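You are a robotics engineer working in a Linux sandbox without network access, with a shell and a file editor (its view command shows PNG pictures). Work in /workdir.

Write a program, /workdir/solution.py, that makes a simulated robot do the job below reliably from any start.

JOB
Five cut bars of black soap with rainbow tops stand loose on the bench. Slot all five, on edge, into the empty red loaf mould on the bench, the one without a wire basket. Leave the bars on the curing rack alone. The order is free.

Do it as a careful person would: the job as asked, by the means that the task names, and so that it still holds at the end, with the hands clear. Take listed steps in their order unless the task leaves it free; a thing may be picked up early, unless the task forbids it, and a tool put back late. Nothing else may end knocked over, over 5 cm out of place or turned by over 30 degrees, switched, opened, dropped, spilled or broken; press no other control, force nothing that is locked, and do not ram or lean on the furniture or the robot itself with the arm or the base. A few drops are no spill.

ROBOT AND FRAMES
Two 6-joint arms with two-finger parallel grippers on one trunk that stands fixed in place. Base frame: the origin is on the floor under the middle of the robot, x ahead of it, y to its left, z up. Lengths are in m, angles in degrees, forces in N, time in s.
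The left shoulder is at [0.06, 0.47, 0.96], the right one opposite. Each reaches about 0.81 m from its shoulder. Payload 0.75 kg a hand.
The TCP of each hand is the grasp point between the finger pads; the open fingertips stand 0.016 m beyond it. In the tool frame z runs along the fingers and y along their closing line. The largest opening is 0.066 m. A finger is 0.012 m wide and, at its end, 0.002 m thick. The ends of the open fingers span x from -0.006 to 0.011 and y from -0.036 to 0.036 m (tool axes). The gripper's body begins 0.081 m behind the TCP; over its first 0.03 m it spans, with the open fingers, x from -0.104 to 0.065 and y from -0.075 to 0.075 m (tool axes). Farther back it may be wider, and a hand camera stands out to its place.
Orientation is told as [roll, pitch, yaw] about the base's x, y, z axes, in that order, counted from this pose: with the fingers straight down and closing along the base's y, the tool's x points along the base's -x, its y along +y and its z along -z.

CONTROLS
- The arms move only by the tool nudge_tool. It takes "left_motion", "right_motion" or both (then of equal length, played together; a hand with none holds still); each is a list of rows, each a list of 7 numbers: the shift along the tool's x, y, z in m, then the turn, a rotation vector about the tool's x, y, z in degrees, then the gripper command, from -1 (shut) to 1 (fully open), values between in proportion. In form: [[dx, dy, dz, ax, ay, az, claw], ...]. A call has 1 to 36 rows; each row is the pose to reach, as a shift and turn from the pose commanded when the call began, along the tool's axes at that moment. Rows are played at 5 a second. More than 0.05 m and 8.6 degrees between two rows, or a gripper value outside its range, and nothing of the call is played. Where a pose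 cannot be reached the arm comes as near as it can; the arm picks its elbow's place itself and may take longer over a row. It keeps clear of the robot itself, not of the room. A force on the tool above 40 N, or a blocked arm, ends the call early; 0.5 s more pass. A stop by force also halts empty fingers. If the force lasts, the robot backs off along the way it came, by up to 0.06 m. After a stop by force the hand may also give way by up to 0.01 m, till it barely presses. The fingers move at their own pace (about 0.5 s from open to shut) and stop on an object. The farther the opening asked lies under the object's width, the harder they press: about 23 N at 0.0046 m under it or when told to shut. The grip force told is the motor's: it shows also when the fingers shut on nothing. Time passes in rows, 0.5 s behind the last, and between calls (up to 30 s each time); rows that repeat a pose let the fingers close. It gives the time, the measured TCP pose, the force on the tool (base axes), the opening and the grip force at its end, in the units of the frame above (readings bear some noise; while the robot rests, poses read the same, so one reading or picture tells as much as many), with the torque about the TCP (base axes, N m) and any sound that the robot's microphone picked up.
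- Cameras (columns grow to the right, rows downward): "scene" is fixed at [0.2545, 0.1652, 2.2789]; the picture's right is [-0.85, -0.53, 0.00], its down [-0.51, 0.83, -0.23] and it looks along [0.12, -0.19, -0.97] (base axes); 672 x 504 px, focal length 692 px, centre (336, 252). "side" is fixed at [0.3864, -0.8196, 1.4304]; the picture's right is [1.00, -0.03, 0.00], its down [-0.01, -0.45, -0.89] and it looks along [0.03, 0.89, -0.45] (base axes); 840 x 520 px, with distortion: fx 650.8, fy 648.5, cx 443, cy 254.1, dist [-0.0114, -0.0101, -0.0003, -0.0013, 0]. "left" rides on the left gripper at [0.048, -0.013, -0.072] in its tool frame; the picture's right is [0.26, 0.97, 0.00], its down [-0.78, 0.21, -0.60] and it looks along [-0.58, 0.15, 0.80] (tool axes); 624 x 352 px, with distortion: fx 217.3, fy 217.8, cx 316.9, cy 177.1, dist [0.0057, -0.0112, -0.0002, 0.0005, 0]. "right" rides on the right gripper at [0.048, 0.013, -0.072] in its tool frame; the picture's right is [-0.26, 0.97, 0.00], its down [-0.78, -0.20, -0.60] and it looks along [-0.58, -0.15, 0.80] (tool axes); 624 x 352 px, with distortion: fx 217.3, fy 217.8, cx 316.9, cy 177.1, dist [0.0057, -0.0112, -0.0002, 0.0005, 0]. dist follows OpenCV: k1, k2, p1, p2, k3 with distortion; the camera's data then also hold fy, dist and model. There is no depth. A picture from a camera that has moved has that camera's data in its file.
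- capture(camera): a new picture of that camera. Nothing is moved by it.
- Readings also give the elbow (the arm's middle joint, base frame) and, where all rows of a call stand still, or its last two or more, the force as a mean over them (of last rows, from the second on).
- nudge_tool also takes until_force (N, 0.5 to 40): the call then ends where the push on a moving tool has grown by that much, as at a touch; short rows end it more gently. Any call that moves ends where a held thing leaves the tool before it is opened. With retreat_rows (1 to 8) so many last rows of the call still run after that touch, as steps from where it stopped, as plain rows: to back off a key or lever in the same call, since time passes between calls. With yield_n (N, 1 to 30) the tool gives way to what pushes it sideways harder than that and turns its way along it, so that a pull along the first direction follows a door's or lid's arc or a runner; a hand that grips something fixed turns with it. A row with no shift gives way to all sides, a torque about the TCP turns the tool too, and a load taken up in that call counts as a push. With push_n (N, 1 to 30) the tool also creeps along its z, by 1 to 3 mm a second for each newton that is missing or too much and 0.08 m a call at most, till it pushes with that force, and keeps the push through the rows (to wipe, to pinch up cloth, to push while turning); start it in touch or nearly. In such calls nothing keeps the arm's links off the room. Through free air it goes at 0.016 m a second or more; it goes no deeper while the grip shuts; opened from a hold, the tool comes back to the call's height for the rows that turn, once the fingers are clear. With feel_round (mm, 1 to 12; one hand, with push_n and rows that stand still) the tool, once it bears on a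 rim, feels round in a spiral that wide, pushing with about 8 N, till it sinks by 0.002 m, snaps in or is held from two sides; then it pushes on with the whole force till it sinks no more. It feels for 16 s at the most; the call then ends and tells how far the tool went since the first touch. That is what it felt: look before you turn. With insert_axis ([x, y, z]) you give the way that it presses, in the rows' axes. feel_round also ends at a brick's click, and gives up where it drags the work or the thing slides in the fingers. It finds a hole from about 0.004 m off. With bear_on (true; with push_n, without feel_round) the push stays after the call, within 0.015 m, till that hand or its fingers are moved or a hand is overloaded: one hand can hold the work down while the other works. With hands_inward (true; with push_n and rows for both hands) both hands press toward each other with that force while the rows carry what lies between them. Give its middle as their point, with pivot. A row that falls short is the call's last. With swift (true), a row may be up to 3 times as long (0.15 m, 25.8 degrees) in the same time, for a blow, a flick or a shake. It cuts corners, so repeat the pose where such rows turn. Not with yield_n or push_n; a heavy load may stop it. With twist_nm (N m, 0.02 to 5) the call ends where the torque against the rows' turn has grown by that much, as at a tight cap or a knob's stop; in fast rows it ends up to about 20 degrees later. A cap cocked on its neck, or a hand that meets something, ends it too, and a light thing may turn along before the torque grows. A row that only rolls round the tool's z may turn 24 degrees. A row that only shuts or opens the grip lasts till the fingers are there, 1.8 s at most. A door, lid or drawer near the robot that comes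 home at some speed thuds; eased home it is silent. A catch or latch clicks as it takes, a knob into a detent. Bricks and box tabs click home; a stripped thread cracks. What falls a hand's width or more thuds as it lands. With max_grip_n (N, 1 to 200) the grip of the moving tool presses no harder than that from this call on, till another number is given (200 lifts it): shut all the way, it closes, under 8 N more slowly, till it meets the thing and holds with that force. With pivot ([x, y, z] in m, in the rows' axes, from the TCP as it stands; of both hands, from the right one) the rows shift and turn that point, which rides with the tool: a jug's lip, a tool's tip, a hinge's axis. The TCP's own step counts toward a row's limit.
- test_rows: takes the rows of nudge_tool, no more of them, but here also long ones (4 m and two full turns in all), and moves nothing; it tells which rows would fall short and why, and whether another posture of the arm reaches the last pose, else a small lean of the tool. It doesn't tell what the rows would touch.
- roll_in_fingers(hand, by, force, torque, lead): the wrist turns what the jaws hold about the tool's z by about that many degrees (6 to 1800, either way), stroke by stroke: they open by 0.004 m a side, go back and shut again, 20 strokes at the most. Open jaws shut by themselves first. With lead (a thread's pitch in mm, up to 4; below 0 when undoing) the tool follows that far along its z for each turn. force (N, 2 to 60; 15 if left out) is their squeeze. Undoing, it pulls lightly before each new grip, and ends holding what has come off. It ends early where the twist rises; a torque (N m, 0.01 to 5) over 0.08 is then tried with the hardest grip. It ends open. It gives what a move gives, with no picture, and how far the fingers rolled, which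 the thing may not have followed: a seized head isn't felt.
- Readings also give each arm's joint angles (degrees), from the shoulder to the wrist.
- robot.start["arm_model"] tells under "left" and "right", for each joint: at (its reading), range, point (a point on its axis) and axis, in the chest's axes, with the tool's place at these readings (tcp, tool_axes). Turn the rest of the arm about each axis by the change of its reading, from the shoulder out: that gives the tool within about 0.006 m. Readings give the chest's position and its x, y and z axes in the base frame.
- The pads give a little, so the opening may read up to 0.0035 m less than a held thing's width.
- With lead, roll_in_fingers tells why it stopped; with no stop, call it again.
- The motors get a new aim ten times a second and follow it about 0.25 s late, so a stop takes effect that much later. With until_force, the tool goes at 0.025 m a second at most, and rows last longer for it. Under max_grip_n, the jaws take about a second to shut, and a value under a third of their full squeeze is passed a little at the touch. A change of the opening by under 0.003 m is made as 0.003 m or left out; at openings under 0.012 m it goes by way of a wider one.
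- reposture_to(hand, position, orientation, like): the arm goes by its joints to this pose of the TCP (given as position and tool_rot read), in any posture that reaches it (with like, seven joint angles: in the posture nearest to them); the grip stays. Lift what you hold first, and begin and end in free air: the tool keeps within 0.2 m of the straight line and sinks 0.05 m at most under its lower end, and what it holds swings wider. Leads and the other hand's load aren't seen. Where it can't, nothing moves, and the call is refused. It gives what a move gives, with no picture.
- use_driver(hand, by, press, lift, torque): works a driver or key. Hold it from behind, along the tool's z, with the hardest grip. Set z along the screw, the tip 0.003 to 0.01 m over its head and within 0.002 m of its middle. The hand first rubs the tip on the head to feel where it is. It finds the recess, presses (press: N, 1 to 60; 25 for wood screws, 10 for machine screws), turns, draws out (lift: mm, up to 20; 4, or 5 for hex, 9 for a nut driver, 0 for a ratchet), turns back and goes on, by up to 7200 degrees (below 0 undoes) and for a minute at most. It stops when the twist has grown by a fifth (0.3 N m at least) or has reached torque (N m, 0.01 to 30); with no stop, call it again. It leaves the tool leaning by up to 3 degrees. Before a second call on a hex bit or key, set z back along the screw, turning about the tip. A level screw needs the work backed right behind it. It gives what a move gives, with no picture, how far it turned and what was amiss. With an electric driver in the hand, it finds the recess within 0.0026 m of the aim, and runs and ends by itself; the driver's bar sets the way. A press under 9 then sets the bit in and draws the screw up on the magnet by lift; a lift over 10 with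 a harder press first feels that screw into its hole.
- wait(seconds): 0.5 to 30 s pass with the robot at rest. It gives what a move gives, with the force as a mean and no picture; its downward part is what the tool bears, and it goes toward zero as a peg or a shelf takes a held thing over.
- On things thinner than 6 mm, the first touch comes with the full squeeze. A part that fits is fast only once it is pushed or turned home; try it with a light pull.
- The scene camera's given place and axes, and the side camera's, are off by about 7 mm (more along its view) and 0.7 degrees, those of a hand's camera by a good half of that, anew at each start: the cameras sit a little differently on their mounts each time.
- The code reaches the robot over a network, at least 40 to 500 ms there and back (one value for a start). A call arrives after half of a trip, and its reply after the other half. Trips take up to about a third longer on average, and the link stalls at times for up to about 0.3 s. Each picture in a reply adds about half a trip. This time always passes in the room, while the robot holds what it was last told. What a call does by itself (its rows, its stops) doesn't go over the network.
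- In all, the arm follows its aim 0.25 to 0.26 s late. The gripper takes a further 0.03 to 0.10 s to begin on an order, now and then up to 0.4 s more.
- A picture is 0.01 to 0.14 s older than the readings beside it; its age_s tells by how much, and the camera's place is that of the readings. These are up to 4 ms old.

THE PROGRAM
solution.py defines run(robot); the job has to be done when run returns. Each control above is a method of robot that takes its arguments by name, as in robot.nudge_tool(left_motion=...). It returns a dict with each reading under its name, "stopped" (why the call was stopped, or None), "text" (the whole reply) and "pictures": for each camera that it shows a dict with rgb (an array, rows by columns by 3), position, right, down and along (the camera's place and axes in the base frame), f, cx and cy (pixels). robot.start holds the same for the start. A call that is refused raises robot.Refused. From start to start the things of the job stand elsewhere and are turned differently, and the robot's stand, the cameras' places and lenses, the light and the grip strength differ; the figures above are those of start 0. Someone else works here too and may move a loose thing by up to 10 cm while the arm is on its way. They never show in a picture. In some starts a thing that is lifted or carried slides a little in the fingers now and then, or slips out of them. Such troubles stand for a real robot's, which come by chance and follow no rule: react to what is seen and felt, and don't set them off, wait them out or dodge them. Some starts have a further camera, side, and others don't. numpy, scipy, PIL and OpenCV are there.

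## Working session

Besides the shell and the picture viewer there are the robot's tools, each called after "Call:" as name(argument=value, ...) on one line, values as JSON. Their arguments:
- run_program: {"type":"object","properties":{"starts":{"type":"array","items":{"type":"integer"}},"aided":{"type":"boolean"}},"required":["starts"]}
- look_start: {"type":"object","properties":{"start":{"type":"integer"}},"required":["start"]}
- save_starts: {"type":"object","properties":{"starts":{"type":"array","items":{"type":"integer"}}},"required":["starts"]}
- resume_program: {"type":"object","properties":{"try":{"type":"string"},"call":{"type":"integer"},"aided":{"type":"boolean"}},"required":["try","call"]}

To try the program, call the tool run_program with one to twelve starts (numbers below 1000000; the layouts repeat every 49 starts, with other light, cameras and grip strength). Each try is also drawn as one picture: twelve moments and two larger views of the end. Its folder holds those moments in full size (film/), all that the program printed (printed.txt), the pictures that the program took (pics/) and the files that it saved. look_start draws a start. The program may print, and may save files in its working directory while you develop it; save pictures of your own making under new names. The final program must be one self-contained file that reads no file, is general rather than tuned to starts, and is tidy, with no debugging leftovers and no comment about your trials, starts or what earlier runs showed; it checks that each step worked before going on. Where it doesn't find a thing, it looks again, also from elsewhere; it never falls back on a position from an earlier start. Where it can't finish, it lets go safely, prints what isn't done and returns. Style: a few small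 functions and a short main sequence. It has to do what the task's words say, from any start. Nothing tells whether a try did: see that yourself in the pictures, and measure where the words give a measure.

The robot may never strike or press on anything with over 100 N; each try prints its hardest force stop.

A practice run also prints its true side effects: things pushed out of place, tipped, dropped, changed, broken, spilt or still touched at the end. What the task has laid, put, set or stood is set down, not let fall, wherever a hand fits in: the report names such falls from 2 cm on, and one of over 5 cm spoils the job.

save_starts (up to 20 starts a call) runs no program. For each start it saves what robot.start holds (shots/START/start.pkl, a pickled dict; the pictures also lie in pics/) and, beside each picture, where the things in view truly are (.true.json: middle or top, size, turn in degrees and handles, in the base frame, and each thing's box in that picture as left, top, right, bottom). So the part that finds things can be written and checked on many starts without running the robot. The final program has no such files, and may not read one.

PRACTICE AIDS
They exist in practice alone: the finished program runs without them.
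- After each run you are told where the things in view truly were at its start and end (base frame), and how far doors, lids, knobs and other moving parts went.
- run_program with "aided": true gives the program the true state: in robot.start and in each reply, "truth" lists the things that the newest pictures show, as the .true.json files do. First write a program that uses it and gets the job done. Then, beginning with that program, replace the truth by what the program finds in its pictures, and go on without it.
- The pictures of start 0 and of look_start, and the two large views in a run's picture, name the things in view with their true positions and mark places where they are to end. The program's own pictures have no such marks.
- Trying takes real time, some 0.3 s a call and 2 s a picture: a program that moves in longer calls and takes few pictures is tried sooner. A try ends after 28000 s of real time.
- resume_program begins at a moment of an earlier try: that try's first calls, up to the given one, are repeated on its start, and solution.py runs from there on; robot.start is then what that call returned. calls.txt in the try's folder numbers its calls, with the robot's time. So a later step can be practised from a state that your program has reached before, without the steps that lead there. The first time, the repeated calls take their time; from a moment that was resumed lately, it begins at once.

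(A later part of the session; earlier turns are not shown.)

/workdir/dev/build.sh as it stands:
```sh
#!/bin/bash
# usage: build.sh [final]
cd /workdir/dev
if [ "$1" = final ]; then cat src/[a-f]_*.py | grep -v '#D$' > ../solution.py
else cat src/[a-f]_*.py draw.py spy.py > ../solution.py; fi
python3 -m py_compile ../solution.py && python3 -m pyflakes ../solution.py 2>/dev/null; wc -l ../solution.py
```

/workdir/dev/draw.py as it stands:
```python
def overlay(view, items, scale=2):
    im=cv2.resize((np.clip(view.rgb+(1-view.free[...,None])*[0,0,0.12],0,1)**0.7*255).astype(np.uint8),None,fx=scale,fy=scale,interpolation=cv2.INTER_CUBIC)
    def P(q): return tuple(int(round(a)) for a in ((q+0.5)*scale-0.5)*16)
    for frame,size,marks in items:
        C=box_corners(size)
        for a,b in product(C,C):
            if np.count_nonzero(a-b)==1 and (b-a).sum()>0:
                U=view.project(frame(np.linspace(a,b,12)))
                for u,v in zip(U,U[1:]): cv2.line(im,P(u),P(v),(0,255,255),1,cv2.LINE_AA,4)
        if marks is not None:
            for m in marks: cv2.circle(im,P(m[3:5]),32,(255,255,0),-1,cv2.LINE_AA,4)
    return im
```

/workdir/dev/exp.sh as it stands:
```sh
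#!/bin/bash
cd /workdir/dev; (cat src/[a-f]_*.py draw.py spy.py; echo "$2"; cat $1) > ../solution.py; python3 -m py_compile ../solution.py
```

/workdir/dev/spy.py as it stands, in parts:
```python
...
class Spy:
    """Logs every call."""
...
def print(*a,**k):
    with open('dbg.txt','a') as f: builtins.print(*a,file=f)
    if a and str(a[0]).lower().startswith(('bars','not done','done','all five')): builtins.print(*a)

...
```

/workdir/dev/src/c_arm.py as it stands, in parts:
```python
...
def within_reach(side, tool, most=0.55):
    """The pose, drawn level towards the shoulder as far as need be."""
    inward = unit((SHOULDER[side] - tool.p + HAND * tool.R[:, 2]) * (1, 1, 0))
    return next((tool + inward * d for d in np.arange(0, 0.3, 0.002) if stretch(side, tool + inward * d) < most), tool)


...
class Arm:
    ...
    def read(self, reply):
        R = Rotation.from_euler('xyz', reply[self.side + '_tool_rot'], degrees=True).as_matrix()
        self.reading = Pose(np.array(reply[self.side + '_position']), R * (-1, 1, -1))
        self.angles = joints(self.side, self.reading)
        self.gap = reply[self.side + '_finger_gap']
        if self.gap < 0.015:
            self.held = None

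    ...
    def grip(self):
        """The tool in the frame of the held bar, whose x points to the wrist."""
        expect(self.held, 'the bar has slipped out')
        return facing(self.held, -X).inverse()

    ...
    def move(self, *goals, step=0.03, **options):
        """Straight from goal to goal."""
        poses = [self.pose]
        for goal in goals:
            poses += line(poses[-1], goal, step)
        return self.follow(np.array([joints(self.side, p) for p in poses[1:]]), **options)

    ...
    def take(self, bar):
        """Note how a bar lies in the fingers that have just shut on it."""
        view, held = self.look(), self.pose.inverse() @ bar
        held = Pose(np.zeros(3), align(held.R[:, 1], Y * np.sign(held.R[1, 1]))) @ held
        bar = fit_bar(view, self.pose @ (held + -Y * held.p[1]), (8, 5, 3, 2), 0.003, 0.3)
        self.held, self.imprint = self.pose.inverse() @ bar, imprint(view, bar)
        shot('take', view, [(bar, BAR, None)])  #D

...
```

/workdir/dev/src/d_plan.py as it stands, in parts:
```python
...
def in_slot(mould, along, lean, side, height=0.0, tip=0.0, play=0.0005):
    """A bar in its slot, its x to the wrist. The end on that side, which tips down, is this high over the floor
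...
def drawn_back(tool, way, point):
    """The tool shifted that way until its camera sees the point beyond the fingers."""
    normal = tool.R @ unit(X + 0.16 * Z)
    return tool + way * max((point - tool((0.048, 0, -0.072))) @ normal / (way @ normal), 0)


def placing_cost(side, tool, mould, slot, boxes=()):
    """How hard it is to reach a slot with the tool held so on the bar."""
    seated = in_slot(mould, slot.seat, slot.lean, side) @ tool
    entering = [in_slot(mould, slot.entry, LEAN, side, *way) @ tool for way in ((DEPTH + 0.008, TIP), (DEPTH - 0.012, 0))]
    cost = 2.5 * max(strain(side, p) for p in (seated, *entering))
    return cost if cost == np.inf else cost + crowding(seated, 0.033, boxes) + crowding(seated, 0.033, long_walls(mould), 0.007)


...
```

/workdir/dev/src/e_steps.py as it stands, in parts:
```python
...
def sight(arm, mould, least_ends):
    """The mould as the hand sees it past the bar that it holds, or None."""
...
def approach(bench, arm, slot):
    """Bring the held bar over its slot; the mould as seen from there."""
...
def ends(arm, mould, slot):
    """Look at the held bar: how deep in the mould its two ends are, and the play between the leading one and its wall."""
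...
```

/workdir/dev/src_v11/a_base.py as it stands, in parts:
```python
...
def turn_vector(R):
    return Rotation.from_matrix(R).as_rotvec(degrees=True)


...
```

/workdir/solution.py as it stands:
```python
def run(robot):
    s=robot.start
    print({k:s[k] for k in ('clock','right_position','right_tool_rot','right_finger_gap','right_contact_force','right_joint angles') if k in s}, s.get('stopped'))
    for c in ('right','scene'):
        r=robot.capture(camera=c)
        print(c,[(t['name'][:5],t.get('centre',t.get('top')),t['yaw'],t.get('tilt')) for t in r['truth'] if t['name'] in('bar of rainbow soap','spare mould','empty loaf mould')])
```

```bash
cd /workdir; dev/build.sh final; cat > dev/t_e2.py <<'E'
import sys,glob,re,numpy as np
R=[]
for f in sorted(glob.glob('/workdir/runs/04[4-8]*/dbg.txt')+glob.glob('/workdir/runs/050*/dbg.txt')):
    L=open(f).read().split('\n'); 
    for i,l in enumerate(L):
        if l.startswith(' PLAN'): side=l.split()[1]; g=re.search(r'grip \[(.*?)\]',l).group(1).replace('|','').split(); first=True
        if l.startswith('   low') and i+4<len(L) and 'ends' in L[i+2] and 'ends' in L[i+4] and 'true' in L[i+4] and 'true' in L[i+2]:
            def p(k):
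                t=re.search(r'\[(.*?)\]',L[k-1]).group(1).split(); w=L[k].split()
                e=re.search(r'est \[(.*?)\]',L[k]).group(1).replace('|','').split()
                return [float(w[1]),float(w[2]),float(w[4]),float(t[2]),float(e[2]),float(w[w.index('z')+1]),float(w[w.index('yaw')+1]),float(w[w.index('across')+1])]
            R.append((f.split('/')[3],side,first,[float(x) for x in g],p(i+2),p(i+4))); first=False
A=np.array([r[4]+r[5]+r[3] for r in R if r[2]]); print(len(A))
far=A[:,9]; print(np.histogram(far,[-20,4,8,10,12,14,16,18,20,30]))
names='near far play twist estz truez yaw across'.split()
bad=far<12
for k,n in enumerate(names): print(n,'good %.1f+-%.1f'%(A[~bad,k].mean(),A[~bad,k].std()),'bad %.1f+-%.1f'%(A[bad,k].mean(),A[bad,k].std()))
print('dz',(A[~bad,4]-A[~bad,5]).mean(),(A[~bad,4]-A[~bad,5]).std(),(A[bad,4]-A[bad,5]).mean())
print('tip',(A[~bad,0]-A[~bad,1]).mean(),(A[bad,0]-A[bad,1]).mean())
for r in R:
    if r[2] and r[5][1]<12: print(r[0],r[1],r[3][2:],r[4],r[5][:4])
for lo,hi in ((80,88),(88,89),(89,90),(90,91),(91,92),(92,93),(93,100)):
    m=(A[:,5]>=lo)&(A[:,5]<hi); print(lo,m.sum(),bad[m].sum())
E
python3 dev/t_e2.py
```

```text
1260 ../solution.py
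270
(array([  4,  12,   5,   7,  15,  76, 116,  33,   2]), array([-20,   4,   8,  10,  12,  14,  16,  18,  20,  30]))
near good 7.4+-1.4 bad 8.6+-2.0
far good -8.9+-1.8 bad -9.0+-2.4
play good 1.2+-1.3 bad 1.7+-1.2
twist good 1.4+-1.0 bad 2.4+-1.2
estz good 89.1+-2.5 bad 88.9+-2.9
truez good 89.3+-1.8 bad 88.9+-2.6
yaw good 0.1+-0.8 bad 0.7+-1.6
across good 6.7+-0.9 bad 6.9+-0.8
dz -0.1714876033057852 2.328562554916739 -0.02500000000000061
tip 16.285123966942148 17.571428571428573
044_start119 right [67.9, -7.9, 25.0, -1.7] [9.0, -9.0, 0.6, 2.3, 90.0, 89.0, 0.0, 8.0] [15.0, 11.0, -0.2, 2.3]
044_start119 left [67.9, 11.7, 38.0, -8.8] [7.0, -13.0, 1.1, 3.7, 93.0, 94.0, 3.0, 7.0] [12.0, 8.0, -1.1, 1.2]
044_start132 left [67.5, 19.3, 36.9, -6.0] [7.0, -13.0, 3.8, 3.6, 89.0, 91.0, 2.0, 6.0] [6.0, -1.0, 2.7, 3.0]
044_start134 left [60.0, 0.0, 25.0, 0.0] [7.0, -8.0, 0.1, 0.4, 90.3, 90.0, 0.0, 7.0] [14.0, 10.0, -0.3, 1.2]
044_start136 left [68.0, 0.0, 39.0, 0.0] [8.0, -8.0, 0.8, 1.7, 85.8, 86.0, 0.0, 6.0] [13.0, 9.0, -0.2, 2.2]
044_start141 left [60.0, 0.0, 32.0, 0.0] [10.0, -6.0, 0.6, 1.2, 84.7, 87.0, -1.0, 7.0] [13.0, 10.0, -0.6, 1.6]
044_start142 left [68.0, 0.0, 39.0, 0.0] [8.0, -8.0, -0.3, 1.0, 85.7, 89.0, -1.0, 7.0] [15.0, 10.0, -0.1, 2.9]
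044_start142 left [67.5, 18.8, 30.0, -7.1] [9.0, -10.0, 1.6, 3.4, 91.4, 94.0, 4.0, 8.0] [12.0, 8.0, 0.4, 2.1]
045_start114 right [60.0, 0.0, 39.0, 0.0] [11.0, -6.0, 2.6, 1.6, 87.4, 86.0, 0.0, 6.0] [10.0, 7.0, 0.6, 1.3]
045_start114 right [60.0, 0.0, 25.0, 0.0] [8.0, -7.0, 0.8, 1.0, 90.1, 87.0, 1.0, 6.0] [11.0, 6.0, 1.1, 1.9]
045_start115 right [60.0, 11.1, 31.0, -9.4] [5.0, -14.0, 2.8, 3.1, 91.0, 92.0, 3.0, 8.0] [6.0, -0.0, 3.9, 2.8]
045_start116 right [67.9, 7.8, 31.9, 2.2] [12.0, -6.0, 4.0, 2.9, 83.0, 85.0, 3.0, 6.0] [18.0, 1.0, 11.1, 11.1]
045_start123 left [60.0, 0.0, 39.0, 0.0] [12.0, -7.0, 1.3, 3.6, 88.8, 84.0, 0.0, 6.0] [9.0, 4.0, -0.3, 1.4]
045_start136 left [68.0, 0.0, 39.0, 0.0] [7.0, -10.0, 0.9, 2.0, 87.8, 89.0, 0.0, 7.0] [11.0, 7.0, -1.3, 2.4]
047_start151 left [60.0, 0.0, 39.0, 0.0] [13.0, -4.0, 0.0, 2.7, 83.9, 92.0, -1.0, 5.0] [14.0, 9.0, -1.6, 2.2]
047_start151 right [60.0, 0.0, 32.0, 0.0] [8.0, -10.0, 3.6, 3.3, 87.0, 89.0, 1.0, 8.0] [14.0, 6.0, 5.2, 4.8]
047_start160 right [60.0, 0.0, 25.0, 0.0] [7.0, -9.0, 1.6, 1.5, 90.8, 89.0, 1.0, 7.0] [15.0, 10.0, 1.3, 2.4]
047_start169 right [60.0, 7.8, 31.9, 2.2] [7.0, -10.0, 1.0, 2.0, 91.7, 90.0, 2.0, 7.0] [13.0, 8.0, 0.2, 2.3]
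047_start169 right [60.0, 0.0, 32.0, 0.0] [12.0, -10.0, 4.1, 5.7, 89.8, 85.0, 0.0, 7.0] [11.0, 6.0, 4.5, 2.4]
047_start171 right [60.0, 11.7, 38.0, -8.8] [8.0, -12.0, 2.9, 4.2, 92.6, 90.0, 4.0, 8.0] [14.0, 11.0, 1.6, 1.6]
047_start171 right [60.0, 0.0, 32.0, 0.0] [6.0, -11.0, 1.4, 1.5, 92.6, 90.0, 0.0, 7.0] [10.0, 4.0, 2.4, 2.4]
048_start180 right [60.0, 0.0, 25.0, 0.0] [9.0, -9.0, 2.4, 2.8, 88.5, 88.0, 0.0, 7.0] [23.0, 5.0, 8.5, 11.3]
048_start184 right [60.0, 0.0, 39.0, 0.0] [9.0, -9.0, 2.1, 2.7, 90.2, 89.0, 0.0, 7.0] [11.0, 6.0, 0.8, 2.0]
048_start189 right [60.0, 0.0, 32.0, 0.0] [8.0, -9.0, 1.3, 1.6, 86.5, 91.0, 1.0, 8.0] [15.0, 11.0, 2.6, 1.8]
050_start1021 right [67.9, -7.8, 31.9, -2.2] [10.0, -6.0, 2.3, 1.7, 84.0, 86.0, 0.0, 7.0] [14.0, 6.0, 4.1, 4.7]
050_start1021 left [59.8, -18.8, 30.0, 7.1] [7.0, -12.0, 2.3, 2.4, 93.3, 92.0, -3.0, 7.0] [7.0, 3.0, 0.8, 1.8]
050_start1045 right [60.0, -3.4, 31.9, 11.7] [7.0, -9.0, 1.8, 1.2, 91.1, 89.0, 0.0, 7.0] [10.0, 5.0, 1.7, 2.5]
050_start1045 right [60.0, 0.0, 25.0, 0.0] [10.0, -6.0, 1.1, 1.1, 89.3, 87.0, 1.0, 6.0] [12.0, 5.0, 1.7, 3.6]
80 45 9
88 41 1
89 66 7
90 54 4
91 35 2
92 18 3
93 11 2
```

```bash
cd /workdir; cat > dev/t_e3.py <<'E'
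import sys,glob,re,numpy as np
for f in sorted(glob.glob('/workdir/runs/04[4-8]*/dbg.txt')+glob.glob('/workdir/runs/050*/dbg.txt')):
    L=open(f).read().split('\n'); 
    for i,l in enumerate(L):
        if l.startswith(' PLAN'): side=l.split()[1]; g=[float(x) for x in re.search(r'grip \[(.*?)\]',l).group(1).replace('|','').split()]; first=True
        if l.startswith('   take'): take=l
        if l.startswith('   low') and i+4<len(L) and 'ends' in L[i+2] and 'ends' in L[i+4] and 'true' in L[i+2] and first:
            first=False; w=L[i+2].split()
            if abs(g[3])>1 or abs(g[5])>1: print(f.split('/')[3][4:],side[0],g[3:],take.split('|')[1],'gap',L[i+1].split()[-1],'yaw',w[w.index('yaw')+1],'tilt',w[w.index('tilt')+1],'2nd',L[i+4].split()[1:3])
E
python3 dev/t_e3.py
```

```text
start105 l [-18.3, 23.1, 8.2]  -16.0 -0.3 11.6] gap 0.0266 y 0.6 gap 0.0258 yaw -2 tilt 13 2nd ['17', '14']
start105 l [-11.7, 38.0, 8.8]  -8.0 -0.4 11.9] gap 0.0262 y 0.2 gap 0.0258 yaw -3 tilt 15 2nd ['16', '13']
start108 l [7.7, 38.9, 2.7]  8.0 -0.1 -0.1] gap 0.0259 y 0.5 gap 0.0254 yaw 0 tilt 17 2nd ['17', '16']
start119 r [-7.9, 25.0, -1.7]  -8.2 -0.2 0.2] gap 0.0269 y -1.8 gap 0.0257 yaw 0 tilt 19 2nd ['15', '11']
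start119 l [11.7, 38.0, -8.8]  8.1 0.0 -11.9] gap 0.0264 y 2.0 gap 0.0258 yaw 3 tilt 19 2nd ['12', '8']
start132 l [7.8, 31.9, 2.2]  8.0 -0.2 -0.1] gap 0.0258 y 1.9 gap 0.0256 yaw 1 tilt 19 2nd ['18', '17']
start132 l [19.3, 36.9, -6.0]  16.1 -0.3 -11.7] gap 0.0273 y 0.1 gap 0.0265 yaw 2 tilt 22 2nd ['6', '-1']
start134 l [4.7, 44.8, -11.4]  0.0 0.2 -11.9] gap 0.0255 y 0.9 gap 0.0255 yaw 0 tilt 15 2nd ['16', '14']
start134 l [-4.1, 38.9, 11.5]  0.0 -0.2 12.0] gap 0.0255 y 1.6 gap 0.0255 yaw 0 tilt 16 2nd ['18', '16']
start136 r [7.8, 31.9, 2.2]  8.0 -0.3 0.0] gap 0.0268 y 1.6 gap 0.0256 yaw 1 tilt 15 2nd ['14', '13']
start142 l [18.8, 30.0, -7.1]  16.1 -0.1 -11.7] gap 0.0285 y 0.7 gap 0.0267 yaw 4 tilt 21 2nd ['12', '8']
start144 r [11.7, 38.0, -8.8]  8.0 -0.3 -11.9] gap 0.0264 y 2.4 gap 0.0255 yaw 0 tilt 18 2nd ['17', '15']
start146 l [11.7, 38.0, -8.8]  8.0 -0.5 -12.0] gap 0.0263 y 1.5 gap 0.0255 yaw 1 tilt 17 2nd ['19', '18']
start98 r [3.4, 31.9, -11.7]  0.0 -0.4 -11.9] gap 0.0258 y -1.2 gap 0.0256 yaw 1 tilt 17 2nd ['17', '14']
start114 r [-3.4, 31.9, 11.7]  0.0 -0.2 12.0] gap 0.0255 y -1.9 gap 0.0255 yaw 1 tilt 16 2nd ['16', '14']
start115 r [11.1, 31.0, -9.4]  8.1 -0.4 -11.9] gap 0.0265 y -0.6 gap 0.0257 yaw 3 tilt 15 2nd ['6', '-0']
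start116 r [7.8, 31.9, 2.2]  8.0 -0.3 -0.0] gap 0.026 y 0.8 gap 0.0252 yaw 3 tilt 15 2nd ['18', '1']
start124 l [12.2, 43.9, -8.2]  8.0 -0.2 -11.9] gap 0.0272 y -0.2 gap 0.0255 yaw 0 tilt 17 2nd ['19', '17']
start125 r [-3.4, 31.9, 11.7]  0.1 -0.3 11.8] gap 0.0255 y -1.1 gap 0.0255 yaw 0 tilt 16 2nd ['19', '16']
start136 r [7.8, 31.9, 2.2]  8.0 -0.2 -0.0] gap 0.0268 y 1.5 gap 0.0258 yaw 2 tilt 13 2nd ['13', '12']
start139 r [-7.8, 31.9, -2.2]  -8.0 0.0 -0.0] gap 0.0269 y -0.7 gap 0.0256 yaw 0 tilt 18 2nd ['20', '16']
start139 l [-18.8, 30.0, 7.1]  -16.1 -0.2 11.7] gap 0.0259 y -0.1 gap 0.0256 yaw -2 tilt 14 2nd ['18', '15']
start103 r [-7.7, 38.9, -2.7]  -8.0 0.0 0.1] gap 0.0269 y -1.1 gap 0.0261 yaw 0 tilt 21 2nd ['25', '23']
start103 r [-19.3, 36.9, 6.0]  -16.1 -0.2 11.7] gap 0.0289 y -0.4 gap 0.0254 yaw 1 tilt 16 2nd ['19', '15']
start110 l [4.7, 44.8, -11.4]  -0.0 -0.2 -12.0] gap 0.0254 y 0.3 gap 0.0254 yaw -1 tilt 15 2nd ['17', '16']
start110 r [-19.3, 36.9, 6.0]  -16.1 0.1 11.7] gap 0.0258 y -1.6 gap 0.0254 yaw 0 tilt 17 2nd ['20', '17']
start127 r [25.6, 29.0, -5.1]  23.1 -0.2 -11.5] gap 0.0281 y -0.4 gap 0.0261 yaw 3 tilt 13 2nd ['17', '14']
start161 l [-7.9, 25.0, -1.7]  -7.8 -0.1 -0.5] gap 0.0265 y -0.2 gap 0.0255 yaw -1 tilt 16 2nd ['19', '17']
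start166 r [11.7, 38.0, -8.8]  8.0 -0.4 -11.8] gap 0.027 y -1.5 gap 0.0258 yaw 3 tilt 15 2nd ['20', '19']
start169 r [7.8, 31.9, 2.2]  7.9 -0.0 -0.1] gap 0.027 y 1.0 gap 0.0258 yaw 2 tilt 15 2nd ['13', '8']
start171 r [11.7, 38.0, -8.8]  8.1 -0.2 -11.9] gap 0.0263 y -0.1 gap 0.0255 yaw 4 tilt 17 2nd ['14', '11']
start178 r [-15.6, 31.8, -4.5]  -16.0 -0.4 0.0] gap 0.0285 y -1.9 gap 0.0262 yaw 0 tilt 23 2nd ['18', '15']
start182 r [7.8, 31.9, 2.2]  8.0 -0.1 0.0] gap 0.0256 y 0.9 gap 0.0256 yaw 2 tilt 17 2nd ['14', '12']
start182 l [-3.4, 31.9, 11.7]  0.1 -0.2 12.0] gap 0.0254 y 0.6 gap 0.0254 yaw 0 tilt 15 2nd ['19', '17']
start189 l [7.9, 25.0, 1.7]  8.0 -0.2 0.2] gap 0.0259 y 1.1 gap 0.0255 yaw 0 tilt 19 2nd ['19', '17']
start1021 r [-7.8, 31.9, -2.2]  -8.3 -0.3 -0.2] gap 0.0268 y -1.7 gap 0.0258 yaw 0 tilt 19 2nd ['14', '6']
start1021 l [-18.8, 30.0, 7.1]  -16.0 -0.6 11.8] gap 0.0267 y -1.0 gap 0.0264 yaw -3 tilt 13 2nd ['7', '3']
start1025 r [-7.8, 31.9, -2.2]  -8.0 -0.4 -0.5] gap 0.0259 y -1.7 gap 0.0253 yaw 0 tilt 18 2nd ['18', '15']
start1045 r [-3.4, 31.9, 11.7]  0.0 -0.1 12.0] gap 0.0254 y -0.1 gap 0.0254 yaw 0 tilt 16 2nd ['10', '5']
```

```bash
cd /workdir; cat > dev/x_enter.py <<'E'

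import random
_insert=insert
_done=[0]
def trial(arm, mould, slot, v):
    dip, tip1, tip2, push = VAR[v]
    def tool(depth, tip, play, lean=LEAN):
        return in_slot(mould, slot.entry, lean, arm.side, DEPTH - depth, tip, play) @ arm.grip
    g0=arm.grip
    arm.move(tool(-0.012, TIP, PLAY), tool(-0.006, TIP, PLAY), step=0.008)
    arm.move(tool(dip-0.0005, TIP, PLAY), tool(dip, TIP * 0.8, -PUSH), step=0.003, learn=0)
    a = ends(arm, mould, slot); play=a[2]
    if a[0]>0:
        arm.move(tool(dip, tip1, play - push), tool(0.017, tip2, play - push), step=0.003, learn=0)
        b = ends(arm, mould, slot)
    else: b=a
    print('TRIAL', v, arm.side, *np.round(np.r_[a,b]*1e3,1), '%.1f'%turn_vector(g0.R.T@arm.grip.R)[1])
    arm.move(arm.pose+Z*0.03, step=0.008, learn=0)

def insert(bench, arm, slot):
    if _done[0] <= bench.placed:
        _done[0] = bench.placed+1
        order=list(VAR); random.shuffle(order)
        mould = approach(bench, arm, slot)
        for v in order+order[::-1]:
            trial(arm, mould, slot, v)
            if placing_cost(arm.side, arm.grip, bench.mould, slot) > 20: break
            bar = in_slot(mould, slot.entry, LEAN, arm.side, DEPTH + 0.016, TIP, PLAY)
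            back = in_slot(mould, 0, 0, arm.side).R[:, 0]
            arm.move(within_reach(arm.side, drawn_back(bar @ arm.grip, back, mould(Z * MOULD[2]) - back * MOULD[1] / 2), 0.585), step=0.02)
            mould = sight(arm, mould, 0)
            if not mould: break
            bench.mould = mould
    _insert(bench, arm, slot)
Spy.save=lambda s:None
def shot(*a): pass
_spy=Spy.__getattr__
def _ga(s,name):
    del s.log[1:]
    return _spy(s,name)
Spy.__getattr__=_ga
E
dev/exp.sh x_enter.py "VAR=dict(A=(0.007,3,0,0.003),B=(0.007,0,-2,0.003),C=(0.0055,-1,-2,0.002))"; tail -5 solution.py; df -h /workdir | tail -1; du -sh runs
```

```text
_spy=Spy.__getattr__
def _ga(s,name):
    del s.log[1:]
    return _spy(s,name)
Spy.__getattr__=_ga
/dev/vda        252G   13G   69G  16% /
10G	runs
```

Call:
run_program(starts=[1045,114,151,171,180,1021,123,184], aided=true)

```text
start 1045: the program ran to its end; ended at 952 s after 490 calls; force stops 0; side effects: none; picture: runs/053_start1045/film.png
truly, at the start (base frame, m): bar of rainbow soap middle [0.291, 0.206, 0.936], turned 155.0 degrees; spare mould top [0.341, 0.054, 0.906], turned -179.0 degrees; bar of rainbow soap middle [0.3, -0.205, 0.936], turned 87.0 degrees; bar of rainbow soap middle [0.4, 0.195, 0.936], turned 161.0 degrees; bar of rainbow soap middle [0.386, -0.184, 0.936], turned 162.0 degrees; bar of rainbow soap middle [0.446, -0.076, 0.936], turned -133.0 degrees; empty loaf mould middle [0.341, 0.054, 0.947], turned -179.0 degrees; pink spatula spoon middle [0.562, 0.358, 0.904], turned -47.0 degrees
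truly, at the end (base frame, m): bar of rainbow soap middle [0.44, 0.084, 0.942], turned 99.0 degrees; spare mould top [0.345, 0.069, 0.906], turned -171.0 degrees; bar of rainbow soap middle [0.282, 0.059, 0.942], turned -81.0 degrees; bar of rainbow soap middle [0.386, 0.076, 0.942], turned 99.0 degrees; bar of rainbow soap middle [0.347, 0.069, 0.942], turned -81.0 degrees; bar of rainbow soap middle [0.255, 0.055, 0.942], turned -81.0 degrees; lid middle [0.3, -0.905, 1.106], turned -110.0 degrees; washing-up liquid middle [0.3, -0.905, 1.006], turned -110.0 degrees; soap trimming middle [0.373, -0.724, 0.906], turned -18.0 degrees; soap trimming middle [0.368, -0.813, 0.905], turned 76.0 degrees; soap trimming middle [0.401, -0.767, 0.904], turned 29.0 degrees; soap trimming middle [0.403, -0.681, 0.904], turned -65.0 degrees
truly, parts that move: top left drawer unit drawer slides from 0 (shut) to 475 (open) mm: 0 at the start, 0 to 0 on the way, 0 at the end; microwave door turns from 0 (shut) to 100 (open) degrees: 0 at the start, 0 to 0 on the way, 0 at the end; kitchen scale tare button slides from 0 (shut) to 2 (open) mm: -0 at the start, -0 to -0 on the way, -0 at the end; dial turns from 0 (shut) to 355 (open) degrees: 0 at the start, 0 to 0 on the way, 0 at the end
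All five bars are on edge in the mould.

start 114: the program ran to its end; ended at 1382 s after 559 calls; force stops 1, the hardest at 45 N; side effects: none; picture: runs/053_start114/film.png
truly, at the start (base frame, m): bar of rainbow soap middle [0.291, 0.206, 0.936], turned 155.0 degrees; spare mould top [0.341, 0.054, 0.906], turned -179.0 degrees; bar of rainbow soap middle [0.3, -0.205, 0.936], turned 87.0 degrees; bar of rainbow soap middle [0.4, 0.195, 0.936], turned 161.0 degrees; bar of rainbow soap middle [0.386, -0.184, 0.936], turned 162.0 degrees; bar of rainbow soap middle [0.446, -0.076, 0.936], turned -133.0 degrees; empty loaf mould middle [0.341, 0.054, 0.947], turned -179.0 degrees; pink spatula spoon middle [0.562, 0.358, 0.904], turned -47.0 degrees
truly, at the end (base frame, m): bar of rainbow soap middle [0.421, 0.077, 0.942], turned 99.0 degrees; bar of rainbow soap middle [0.298, 0.057, 0.942], turned -81.0 degrees; bar of rainbow soap middle [0.385, 0.071, 0.942], turned 99.0 degrees; bar of rainbow soap middle [0.351, 0.066, 0.942], turned -81.0 degrees; bar of rainbow soap middle [0.252, 0.05, 0.942], turned -81.0 degrees; soap trimming middle [0.373, -0.724, 0.906], turned -18.0 degrees; soap trimming middle [0.402, -0.681, 0.904], turned -65.0 degrees; batch card middle [0.305, 1.095, 0.9], turned 0.0 degrees
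truly, parts that move: top left drawer unit drawer slides from 0 (shut) to 475 (open) mm: 0 at the start, 0 to 0 on the way, 0 at the end; microwave door turns from 0 (shut) to 100 (open) degrees: 0 at the start, 0 to 0 on the way, 0 at the end; top right drawer unit drawer slides from 0 (shut) to 475 (open) mm: 0 at the start, 0 to 0 on the way, 0 at the end; kitchen scale tare button slides from 0 (shut) to 2 (open) mm: -0 at the start, -0 to -0 on the way, -0 at the end; dial turns from 0 (shut) to 355 (open) degrees: 0 at the start, 0 to 0 on the way, 0 at the end
All five bars are on edge in the mould.

start 151: the program ran to its end; ended at 1811 s after 756 calls; force stops 1, the hardest at 40 N; side effects: none; picture: runs/053_start151/film.png
truly, at the start (base frame, m): bar of rainbow soap middle [0.247, 0.268, 0.936], turned 127.0 degrees; spare mould top [0.414, 0.039, 0.906], turned 0.0 degrees; bar of rainbow soap middle [0.364, -0.122, 0.936], turned -107.0 degrees; bar of rainbow soap middle [0.386, 0.184, 0.936], turned 130.0 degrees; bar of rainbow soap middle [0.281, -0.291, 0.936], turned 98.0 degrees; bar of rainbow soap middle [0.518, -0.129, 0.936], turned 53.0 degrees; empty loaf mould middle [0.414, 0.039, 0.947], turned 0.0 degrees; pink spatula spoon middle [0.562, 0.258, 0.904], turned -47.0 degrees; kitchen scale tare button middle [0.574, 0.37, 0.919], slid to -0.0 (shut 0.0, open 0.002)
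truly, at the end (base frame, m): bar of rainbow soap middle [0.452, 0.042, 0.942], turned -91.0 degrees; bar of rainbow soap middle [0.4, 0.043, 0.942], turned -91.0 degrees; bar of rainbow soap middle [0.318, 0.044, 0.942], turned -91.0 degrees; bar of rainbow soap middle [0.426, 0.043, 0.942], turned 89.0 degrees; bar of rainbow soap middle [0.368, 0.044, 0.942], turned -91.0 degrees; washing-up liquid middle [0.3, -1.005, 1.006], turned -110.0 degrees; batch card middle [0.305, 0.995, 0.9], turned 0.0 degrees; rubber stamp middle [0.44, 0.995, 0.939], turned -90.0 degrees
truly, parts that move: kitchen scale tare button slides from 0 (shut) to 2 (open) mm: -0 at the start, -0 to -0 on the way, -0 at the end; top left drawer unit drawer slides from 0 (shut) to 475 (open) mm: 0 at the start, 0 to 0 on the way, 0 at the end; microwave door turns from 0 (shut) to 100 (open) degrees: 0 at the start, 0 to 0 on the way, 0 at the end; key of the stick blender slides from 0 (shut) to 3 (open) mm: -0 at the start, -0 to -0 on the way, -0 at the end; dial turns from 0 (shut) to 355 (open) degrees: 0 at the start, 0 to 0 on the way, 0 at the end
All five bars are on edge in the mould.

start 171: the program ran to its end; ended at 965 s after 481 calls; force stops 0; side effects: none; picture: runs/053_start171/film.png
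truly, at the start (base frame, m): bar of rainbow soap middle [0.319, 0.28, 0.936], turned 143.0 degrees; spare mould top [0.357, 0.01, 0.906], turned -6.0 degrees; bar of rainbow soap middle [0.254, -0.149, 0.936], turned -17.0 degrees; bar of rainbow soap middle [0.326, 0.133, 0.936], turned 39.0 degrees; bar of rainbow soap middle [0.317, -0.269, 0.936], turned -105.0 degrees; bar of rainbow soap middle [0.562, -0.201, 0.936], turned 106.0 degrees; empty loaf mould middle [0.357, 0.01, 0.947], turned -6.0 degrees; pink spatula spoon middle [0.562, 0.258, 0.904], turned -47.0 degrees; cup of green batter middle [0.67, -0.325, 0.95], turned -80.0 degrees
truly, at the end (base frame, m): bar of rainbow soap middle [0.267, 0.013, 0.942], turned -106.0 degrees; spare mould top [0.36, -0.013, 0.906], turned -16.0 degrees; bar of rainbow soap middle [0.36, -0.012, 0.942], turned -106.0 degrees; bar of rainbow soap middle [0.317, 0.0, 0.942], turned 74.0 degrees; bar of rainbow soap middle [0.407, -0.026, 0.942], turned -106.0 degrees; bar of rainbow soap middle [0.446, -0.037, 0.942], turned 74.0 degrees; soap trimming middle [0.373, -0.824, 0.906], turned -18.0 degrees; soap trimming middle [0.402, -0.781, 0.904], turned -65.0 degrees; batch card middle [0.305, 0.995, 0.9], turned 0.0 degrees; stick blender middle [0.57, 0.71, 1.07], turned -90.0 degrees; rubber stamp middle [0.44, 0.995, 0.939], turned -90.0 degrees
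truly, parts that move: dial turns from 0 (shut) to 355 (open) degrees: 0 at the start, 0 to 0 on the way, 0 at the end; top left drawer unit drawer slides from 0 (shut) to 475 (open) mm: 0 at the start, 0 to 0 on the way, 0 at the end; top right drawer unit drawer slides from 0 (shut) to 475 (open) mm: 0 at the start, 0 to 0 on the way, 0 at the end; kitchen scale tare button slides from 0 (shut) to 2 (open) mm: -0 at the start, -0 to -0 on the way, -0 at the end; key of the stick blender slides from 0 (shut) to 3 (open) mm: -0 at the start, -0 to -0 on the way, -0 at the end; microwave door turns from 0 (shut) to 100 (open) degrees: 0 at the start, 0 to 0 on the way, 0 at the end
All five bars are on edge in the mould.

start 180: the program ran to its end; ended at 2103 s after 939 calls; force stops 0; side effects: none; picture: runs/053_start180/film.png
truly, at the start (base frame, m): bar of rainbow soap middle [0.344, 0.277, 0.936], turned -51.0 degrees; spare mould top [0.386, -0.044, 0.906], turned -179.0 degrees; bar of rainbow soap middle [0.258, -0.18, 0.936], turned -142.0 degrees; bar of rainbow soap middle [0.461, 0.112, 0.936], turned 115.0 degrees; bar of rainbow soap middle [0.354, -0.279, 0.936], turned -111.0 degrees; bar of rainbow soap middle [0.469, -0.186, 0.936], turned 147.0 degrees; empty loaf mould middle [0.386, -0.044, 0.947], turned -179.0 degrees; pink spatula spoon middle [0.562, 0.258, 0.904], turned -47.0 degrees
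truly, at the end (base frame, m): bar of rainbow soap middle [0.35, -0.036, 0.942], turned -86.0 degrees; spare mould top [0.388, -0.033, 0.906], turned -176.0 degrees; bar of rainbow soap middle [0.382, -0.034, 0.942], turned -86.0 degrees; bar of rainbow soap middle [0.423, -0.031, 0.942], turned 94.0 degrees; bar of rainbow soap middle [0.465, -0.028, 0.942], turned -86.0 degrees; bar of rainbow soap middle [0.294, -0.04, 0.942], turned -86.0 degrees; soap trimming middle [0.373, -0.824, 0.906], turned -18.0 degrees; washing-up liquid middle [0.3, -1.005, 1.006], turned -110.0 degrees; soap trimming middle [0.403, -0.781, 0.904], turned -65.0 degrees; soap trimming middle [0.368, -0.913, 0.905], turned 76.0 degrees; soap trimming middle [0.401, -0.867, 0.904], turned 29.0 degrees; batch card middle [0.305, 0.995, 0.9], turned 0.0 degrees; key of the stick blender middle [0.545, 0.71, 1.208], slid to -0.0 (shut 0.0, open 0.003); stick blender middle [0.57, 0.71, 1.07], turned -90.0 degrees; rubber stamp middle [0.44, 0.995, 0.939], turned -90.0 degrees; sponge middle [0.555, -0.74, 0.916]
truly, parts that move: key of the stick blender slides from 0 (shut) to 3 (open) mm: -0 at the start, -0 to -0 on the way, -0 at the end; dial turns from 0 (shut) to 355 (open) degrees: 0 at the start, 0 to 0 on the way, 0 at the end; kitchen scale tare button slides from 0 (shut) to 2 (open) mm: -0 at the start, -0 to -0 on the way, -0 at the end; microwave door turns from 0 (shut) to 100 (open) degrees: 0 at the start, 0 to 0 on the way, 0 at the end; top right drawer unit drawer slides from 0 (shut) to 475 (open) mm: 0 at the start, 0 to 0 on the way, 0 at the end
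All five bars are on edge in the mould.

start 1021: the program ran to its end; ended at 1226 s after 566 calls; force stops 0; side effects: none; picture: runs/053_start1021/film.png
truly, at the start (base frame, m): bar of rainbow soap middle [0.423, 0.043, 0.936], turned -158.0 degrees; spare mould top [0.435, -0.05, 0.906], turned 0.0 degrees; bar of rainbow soap middle [0.379, -0.144, 0.936], turned 20.0 degrees; bar of rainbow soap middle [0.408, 0.165, 0.936], turned 50.0 degrees; bar of rainbow soap middle [0.428, -0.319, 0.936], turned 106.0 degrees; bar of rainbow soap middle [0.549, -0.221, 0.936], turned -34.0 degrees; empty loaf mould middle [0.435, -0.05, 0.947], turned 0.0 degrees; pink spatula spoon middle [0.612, 0.208, 0.904], turned -47.0 degrees
truly, at the end (base frame, m): bar of rainbow soap middle [0.341, -0.057, 0.942], turned 90.0 degrees; bar of rainbow soap middle [0.426, -0.056, 0.942], turned -90.0 degrees; bar of rainbow soap middle [0.391, -0.056, 0.942], turned 90.0 degrees; bar of rainbow soap middle [0.5, -0.056, 0.942], turned 90.0 degrees; bar of rainbow soap middle [0.464, -0.056, 0.942], turned 90.0 degrees; soap trimming middle [0.423, -0.874, 0.906], turned -18.0 degrees; lid middle [0.35, -1.055, 1.106], turned -110.0 degrees; soap trimming middle [0.453, -0.831, 0.904], turned -65.0 degrees; washing-up liquid middle [0.35, -1.055, 1.006], turned -110.0 degrees; soap trimming middle [0.451, -0.917, 0.904], turned 29.0 degrees; soap trimming middle [0.418, -0.963, 0.905], turned 76.0 degrees
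truly, parts that move: top left drawer unit drawer slides from 0 (shut) to 475 (open) mm: 0 at the start, 0 to 0 on the way, 0 at the end; kitchen scale tare button slides from 0 (shut) to 2 (open) mm: -0 at the start, -0 to -0 on the way, -0 at the end; dial turns from 0 (shut) to 355 (open) degrees: 0 at the start, 0 to 0 on the way, 0 at the end; top right drawer unit drawer slides from 0 (shut) to 475 (open) mm: 0 at the start, 0 to 0 on the way, 0 at the end; microwave door turns from 0 (shut) to 100 (open) degrees: 0 at the start, 0 to 0 on the way, 0 at the end
All five bars are on edge in the mould.

start 123: the program ran to its end; ended at 1294 s after 554 calls; force stops 1, the hardest at 40 N; side effects: none; picture: runs/053_start123/film.png
truly, at the start (base frame, m): bar of rainbow soap middle [0.368, 0.162, 0.936], turned 34.0 degrees; spare mould top [0.464, -0.034, 0.906], turned -176.0 degrees; bar of rainbow soap middle [0.378, -0.349, 0.936], turned 179.0 degrees; bar of rainbow soap middle [0.5, 0.088, 0.936], turned -175.0 degrees; bar of rainbow soap middle [0.504, -0.3, 0.936], turned -8.0 degrees; bar of rainbow soap middle [0.582, -0.198, 0.936], turned -116.0 degrees; empty loaf mould middle [0.464, -0.034, 0.947], turned -176.0 degrees; key of the stick blender middle [0.595, 0.66, 1.208], slid to -0.0 (shut 0.0, open 0.003); stick blender middle [0.62, 0.66, 1.07], turned -90.0 degrees; kitchen scale tare button middle [0.624, 0.32, 0.919], slid to -0.0 (shut 0.0, open 0.002); mixing pitcher middle [0.704, 0.555, 0.978], turned -10.0 degrees; kitchen scale middle [0.71, 0.375, 0.909], turned -90.0 degrees; pink spatula spoon middle [0.612, 0.208, 0.904], turned -47.0 degrees; top left drawer unit drawer middle [0.521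, 0.68, 0.765], slid to 0.0 (shut 0.0, open 0.475); dial middle [0.65, 0.78, 0.948], turned to 0.0 degrees (shut 0.0, open 355.0); kitchen timer middle [0.65, 0.78, 0.917], turned -80.0 degrees
truly, at the end (base frame, m): bar of rainbow soap middle [0.368, -0.064, 0.942], turned 98.0 degrees; spare mould top [0.46, -0.05, 0.906], turned -172.0 degrees; bar of rainbow soap middle [0.504, -0.044, 0.942], turned -82.0 degrees; bar of rainbow soap middle [0.416, -0.057, 0.942], turned 98.0 degrees; bar of rainbow soap middle [0.479, -0.048, 0.942], turned -82.0 degrees; bar of rainbow soap middle [0.453, -0.051, 0.942], turned -82.0 degrees; batch card middle [0.355, 0.945, 0.9], turned 0.0 degrees; rubber stamp middle [0.49, 0.945, 0.939], turned -90.0 degrees
truly, parts that move: key of the stick blender slides from 0 (shut) to 3 (open) mm: -0 at the start, -0 to -0 on the way, -0 at the end; kitchen scale tare button slides from 0 (shut) to 2 (open) mm: -0 at the start, -0 to -0 on the way, -0 at the end; top left drawer unit drawer slides from 0 (shut) to 475 (open) mm: 0 at the start, 0 to 0 on the way, 0 at the end; dial turns from 0 (shut) to 355 (open) degrees: 0 at the start, 0 to 0 on the way, 0 at the end; top right drawer unit drawer slides from 0 (shut) to 475 (open) mm: 0 at the start, 0 to 0 on the way, 0 at the end; microwave door turns from 0 (shut) to 100 (open) degrees: 0 at the start, 0 to 0 on the way, 0 at the end; trigger of the thermometer slides from 0 (shut) to 5 (open) mm: -0 at the start, -0 to -0 on the way, -0 at the end
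All five bars are on edge in the mould.

start 184: the program ran to its end; ended at 1244 s after 526 calls; force stops 0; side effects: none; picture: runs/053_start184/film.png
truly, at the start (base frame, m): bar of rainbow soap middle [0.411, 0.236, 0.936], turned -143.0 degrees; spare mould top [0.35, 0.052, 0.906], turned -177.0 degrees; bar of rainbow soap middle [0.356, -0.176, 0.936], turned 46.0 degrees; bar of rainbow soap middle [0.353, 0.338, 0.936], turned -31.0 degrees; bar of rainbow soap middle [0.349, -0.093, 0.936], turned -178.0 degrees; bar of rainbow soap middle [0.523, -0.056, 0.936], turned -161.0 degrees; empty loaf mould middle [0.35, 0.052, 0.947], turned -177.0 degrees; pink spatula spoon middle [0.562, 0.358, 0.904], turned -47.0 degrees; wire basket middle [0.714, 0.102, 0.957], turned -79.0 degrees; rainbow soap loaf middle [0.715, 0.1, 0.952]; loaf mould middle [0.715, 0.1, 0.953], turned -79.0 degrees
truly, at the end (base frame, m): bar of rainbow soap middle [0.445, 0.081, 0.942], turned 101.0 degrees; spare mould top [0.353, 0.063, 0.906], turned -169.0 degrees; bar of rainbow soap middle [0.263, 0.045, 0.942], turned -79.0 degrees; bar of rainbow soap middle [0.392, 0.07, 0.942], turned 101.0 degrees; bar of rainbow soap middle [0.352, 0.062, 0.942], turned -79.0 degrees; bar of rainbow soap middle [0.308, 0.053, 0.942], turned -79.0 degrees; lid middle [0.3, -0.905, 1.106], turned -110.0 degrees; washing-up liquid middle [0.3, -0.905, 1.006], turned -110.0 degrees; soap trimming middle [0.373, -0.724, 0.906], turned -18.0 degrees; soap trimming middle [0.368, -0.813, 0.905], turned 76.0 degrees; soap trimming middle [0.401, -0.767, 0.904], turned 29.0 degrees; soap trimming middle [0.403, -0.681, 0.904], turned -65.0 degrees
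truly, parts that move: kitchen scale tare button slides from 0 (shut) to 2 (open) mm: -0 at the start, -0 to -0 on the way, -0 at the end; microwave door turns from 0 (shut) to 100 (open) degrees: 0 at the start, 0 to 0 on the way, 0 at the end; top left drawer unit drawer slides from 0 (shut) to 475 (open) mm: 0 at the start, 0 to 0 on the way, 0 at the end; dial turns from 0 (shut) to 355 (open) degrees: 0 at the start, 0 to 0 on the way, 0 at the end; microwave power dial turns from 0 (shut) to 180 (open) degrees: 180 at the start, 180 to 180 on the way, 180 at the end
All five bars are on edge in the mould.
```

```bash
cd /workdir; cat > dev/t_var.py <<'E'
import sys,glob,numpy as np
R={}
for r in sys.argv[1:]:
  for f in glob.glob('/workdir/runs/%s_*/dbg.txt'%r):
    for l in open(f):
        w=l.split()
        if w and w[0]=='TRIAL': R.setdefault(w[1],[]).append([float(x) for x in w[3:]])
for v in sorted(R):
    A=np.array(R[v]); m=np.minimum(A[:,3],A[:,4])
    print(v,len(A),'min depth hist',np.histogram(m,[-50,2,5,8,10,12,14,16,18,40])[0],'first near %.1f+-%.1f'%(A[:,0].mean(),A[:,0].std()),'tip2 %.1f'%np.median(A[:,3]-A[:,4]),'twist',np.percentile(A[:,6],[5,50,95]).round(1),'caught',(A[:,3]-A[:,4]>12).sum())
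E
python3 dev/t_var.py 053
```

```text
A 62 min depth hist [ 5  2  9  1  3  5 26  9  2] first near 7.0+-1.7 tip2 2.3 twist [-11.2  -2.4   0.1] caught 5
B 64 min depth hist [ 4  1  2  1  1  2  7 26 20] first near 7.5+-2.2 tip2 -1.1 twist [-16.6  -2.6  -0.3] caught 5
C 57 min depth hist [ 2  5  8  2  1  0  1 10 28] first near 5.5+-1.8 tip2 -1.2 twist [-15.2  -2.5   0.7] caught 9
```

```bash
cd /workdir; cat > dev/t_var2.py <<'E'
import sys,glob,re,numpy as np
G=[]
for f in sorted(glob.glob('/workdir/runs/%s_*/dbg.txt'%sys.argv[1])):
    L=open(f).read().split('\n')
    for i,l in enumerate(L):
        w=l.split()
        if w and w[0]=='PLAN': k=0; g=l.split('|')[1].split()[1]
        if w and w[0]=='TRIAL':
            k+=1; a=[float(x) for x in w[3:]]
            t=re.search(r'across (\S+) z (\S+) tilt (\S+) yaw (\S+)',L[i-3])
            if not t: continue
            t=[float(x) for x in t.groups()]
            tw=float(re.search(r'\[(.*?)\]',L[i-4]).group(1).split()[2])
            G.append((min(a[3:5])<10,*a[:3],tw,*t))
            if min(a[3:5])<10: print(f.split('/')[3][9:],k,w[1],w[2][0],g,a,'tw1',tw,'true',t)
G=np.array(G); print('near far play tw across z tilt yaw'); print(G[G[:,0]==0,1:].mean(0).round(1),G[G[:,0]==0,1:].std(0).round(1))
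E
python3 dev/t_var2.py 053
```

```text
1021 2 B r 31.9 [13.9, -4.9, 4.8, 21.4, 4.1, 11.7, -17.0] tw1 3.3 true [6.0, 82.0, 17.0, 0.0]
1021 4 C r 32.0 [4.6, -11.3, -0.7, 3.5, 20.7, -8.4, 8.6] tw1 1.4 true [7.0, 94.0, 16.0, 0.0]
1021 5 A r 25.0 [4.4, -11.8, 2.6, -3.2, 20.3, -12.4, 14.7] tw1 1.2 true [7.0, 90.0, 16.0, 1.0]
1021 2 B l 38.0 [10.8, -7.5, 3.0, 21.6, 7.6, 7.7, -14.2] tw1 3.2 true [7.0, 88.0, 17.0, 0.0]
1021 1 C l 39.0 [6.4, -9.7, 0.1, 15.6, 7.6, 3.3, -8.0] tw1 1.5 true [6.0, 90.0, 18.0, 0.0]
1021 2 A l 39.0 [9.4, -4.4, -0.6, 19.5, 6.3, 1.8, -8.7] tw1 0.2 true [5.0, 87.0, 17.0, 0.0]
1045 5 A r 45.0 [8.2, -7.4, 1.2, 1.5, 17.0, -10.6, 9.5] tw1 1.1 true [6.0, 88.0, 17.0, 1.0]
1045 3 C r 31.9 [5.9, -10.5, 1.0, 17.2, 4.8, 5.4, -11.4] tw1 1.7 true [7.0, 90.0, 17.0, 0.0]
1045 1 B r 25.0 [7.8, -9.0, 1.0, 11.5, 6.8, 1.6, -5.5] tw1 1.6 true [7.0, 89.0, 17.0, 1.0]
1045 2 A r 25.0 [7.6, -7.7, 0.5, 6.9, -0.6, -0.1, -4.2] tw1 0.6 true [7.0, 89.0, 16.0, 1.0]
1045 3 C r 25.0 [7.8, -7.8, 1.0, 21.9, 5.3, 7.2, -13.9] tw1 0.9 true [7.0, 89.0, 16.0, 1.0]
114 2 C r 39.0 [5.0, -11.4, 1.2, 12.7, 8.9, 0.3, -5.6] tw1 1.6 true [7.0, 92.0, 16.0, 0.0]
114 6 A r 39.0 [4.9, -11.1, 0.5, 11.2, 6.1, -0.2, -3.9] tw1 1.3 true [8.0, 92.0, 17.0, 1.0]
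114 6 C r 31.9 [7.5, -8.7, 2.0, 21.3, 4.7, 8.5, -14.3] tw1 1.6 true [7.0, 90.0, 17.0, 0.0]
114 1 A r 25.0 [10.0, -6.7, 2.7, 11.1, 5.8, 3.4, -4.1] tw1 1.6 true [6.0, 87.0, 16.0, 0.0]
114 2 B r 25.0 [9.4, -6.4, 1.7, 10.9, 8.0, 2.1, -4.5] tw1 1.5 true [6.0, 88.0, 16.0, 1.0]
114 3 C r 25.0 [9.4, -6.7, 2.0, 21.3, 3.7, 9.8, -14.5] tw1 1.3 true [7.0, 88.0, 16.0, 1.0]
123 3 C r 25.0 [13.2, -7.1, 5.0, 24.8, 5.9, 14.9, -18.9] tw1 4.2 true [5.0, 83.0, 17.0, 1.0]
123 5 A r 32.0 [8.7, -7.5, 3.2, 16.7, 1.0, 8.4, -11.3] tw1 1.2 true [5.0, 87.0, 16.0, 1.0]
123 2 C l 45.0 [6.5, -7.9, -1.2, 8.2, 6.3, -0.0, -2.6] tw1 0.5 true [6.0, 87.0, 16.0, 0.0]
123 5 C l 45.0 [4.6, -10.9, -1.6, 10.7, 6.5, -0.4, -4.9] tw1 1.1 true [8.0, 90.0, 18.0, 0.0]
151 3 A r 32.0 [11.2, -8.2, 3.5, 24.6, 2.2, 12.1, -19.1] tw1 3.7 true [7.0, 85.0, 18.0, 1.0]
151 2 A r 32.0 [10.9, -5.9, 2.1, 26.9, 1.2, 13.0, -19.7] tw1 2.0 true [6.0, 86.0, 17.0, 0.0]
151 4 A r 32.0 [10.3, -6.5, 2.0, 20.6, 3.9, 6.1, -12.8] tw1 1.9 true [7.0, 86.0, 18.0, 1.0]
171 2 A r 38.0 [4.5, -9.3, -1.4, 8.9, 5.4, -2.4, -1.0] tw1 -0.0 true [7.0, 90.0, 15.0, 2.0]
171 5 A r 38.0 [6.6, -7.3, -1.8, 10.6, 8.7, -4.3, -0.6] tw1 0.0 true [6.0, 88.0, 16.0, 2.0]
171 2 A r 32.0 [8.4, -8.0, 1.1, 11.5, 5.0, 3.4, -4.3] tw1 1.2 true [6.0, 88.0, 16.0, 0.0]
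171 1 A r 39.0 [6.3, -10.0, -0.3, 11.0, 5.4, 2.3, -3.4] tw1 1.1 true [8.0, 89.0, 17.0, 0.0]
171 3 C r 39.0 [6.0, -10.8, -0.3, 14.9, 8.2, 3.0, -7.3] tw1 1.7 true [7.0, 90.0, 17.0, 1.0]
171 2 A l 25.0 [8.2, -6.5, 0.3, 12.2, 7.3, 0.7, -3.2] tw1 0.5 true [5.0, 87.0, 16.0, 0.0]
180 3 C r 32.0 [7.8, -9.8, 3.0, 23.7, 5.3, 8.3, -16.5] tw1 2.4 true [8.0, 90.0, 17.0, 0.0]
180 6 C r 25.0 [5.7, -9.2, 0.6, 28.2, -2.6, 22.0, -23.5] tw1 0.5 true [7.0, 90.0, 17.0, 1.0]
180 5 B r 25.0 [15.9, -4.0, 3.5, 25.0, -6.4, 23.0, -28.0] tw1 4.2 true [7.0, 82.0, 19.0, 2.0]
180 1 B l 32.0 [10.4, -7.8, 2.1, 18.8, -2.9, 9.1, -19.6] tw1 3.1 true [7.0, 86.0, 17.0, -1.0]
180 3 C r 25.0 [4.8, -11.5, 1.1, 21.7, 3.8, 8.0, -14.9] tw1 1.2 true [8.0, 92.0, 17.0, 0.0]
184 1 A l 25.0 [8.8, -8.0, 1.1, 16.7, 5.6, 4.4, -8.4] tw1 1.8 true [7.0, 89.0, 17.0, 0.0]
184 2 B l 25.0 [9.9, -5.5, 2.5, 22.6, -11.9, 30.7, -26.8] tw1 1.0 true [5.0, 86.0, 15.0, 0.0]
184 6 B r 45.0 [1.3, -15.5, 0.9, -3.2, 17.6, -12.3, 11.1] tw1 1.4 true [7.0, 95.0, 17.0, 1.0]
184 1 A r 39.0 [7.6, -8.7, 1.6, 9.1, 5.3, 0.8, -2.9] tw1 1.3 true [6.0, 89.0, 17.0, 0.0]
184 2 C r 39.0 [6.0, -11.7, 1.3, 11.9, 5.1, 1.9, -8.1] tw1 2.4 true [8.0, 91.0, 17.0, 0.0]
184 3 C r 25.0 [5.7, -9.1, 1.9, 18.1, 5.6, 6.0, -10.5] tw1 0.3 true [6.0, 91.0, 16.0, 0.0]
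184 4 C r 25.0 [4.5, -10.2, 1.5, -4.0, 25.7, -9.3, 18.0] tw1 0.1 true [6.0, 91.0, 15.0, 0.0]
near far play tw across z tilt yaw
[ 6.4 -9.3  0.4  1.1  6.9 90.4 16.5  0.2] [1.6 2.  1.5 0.9 1.  2.4 1.1 0.8]
```

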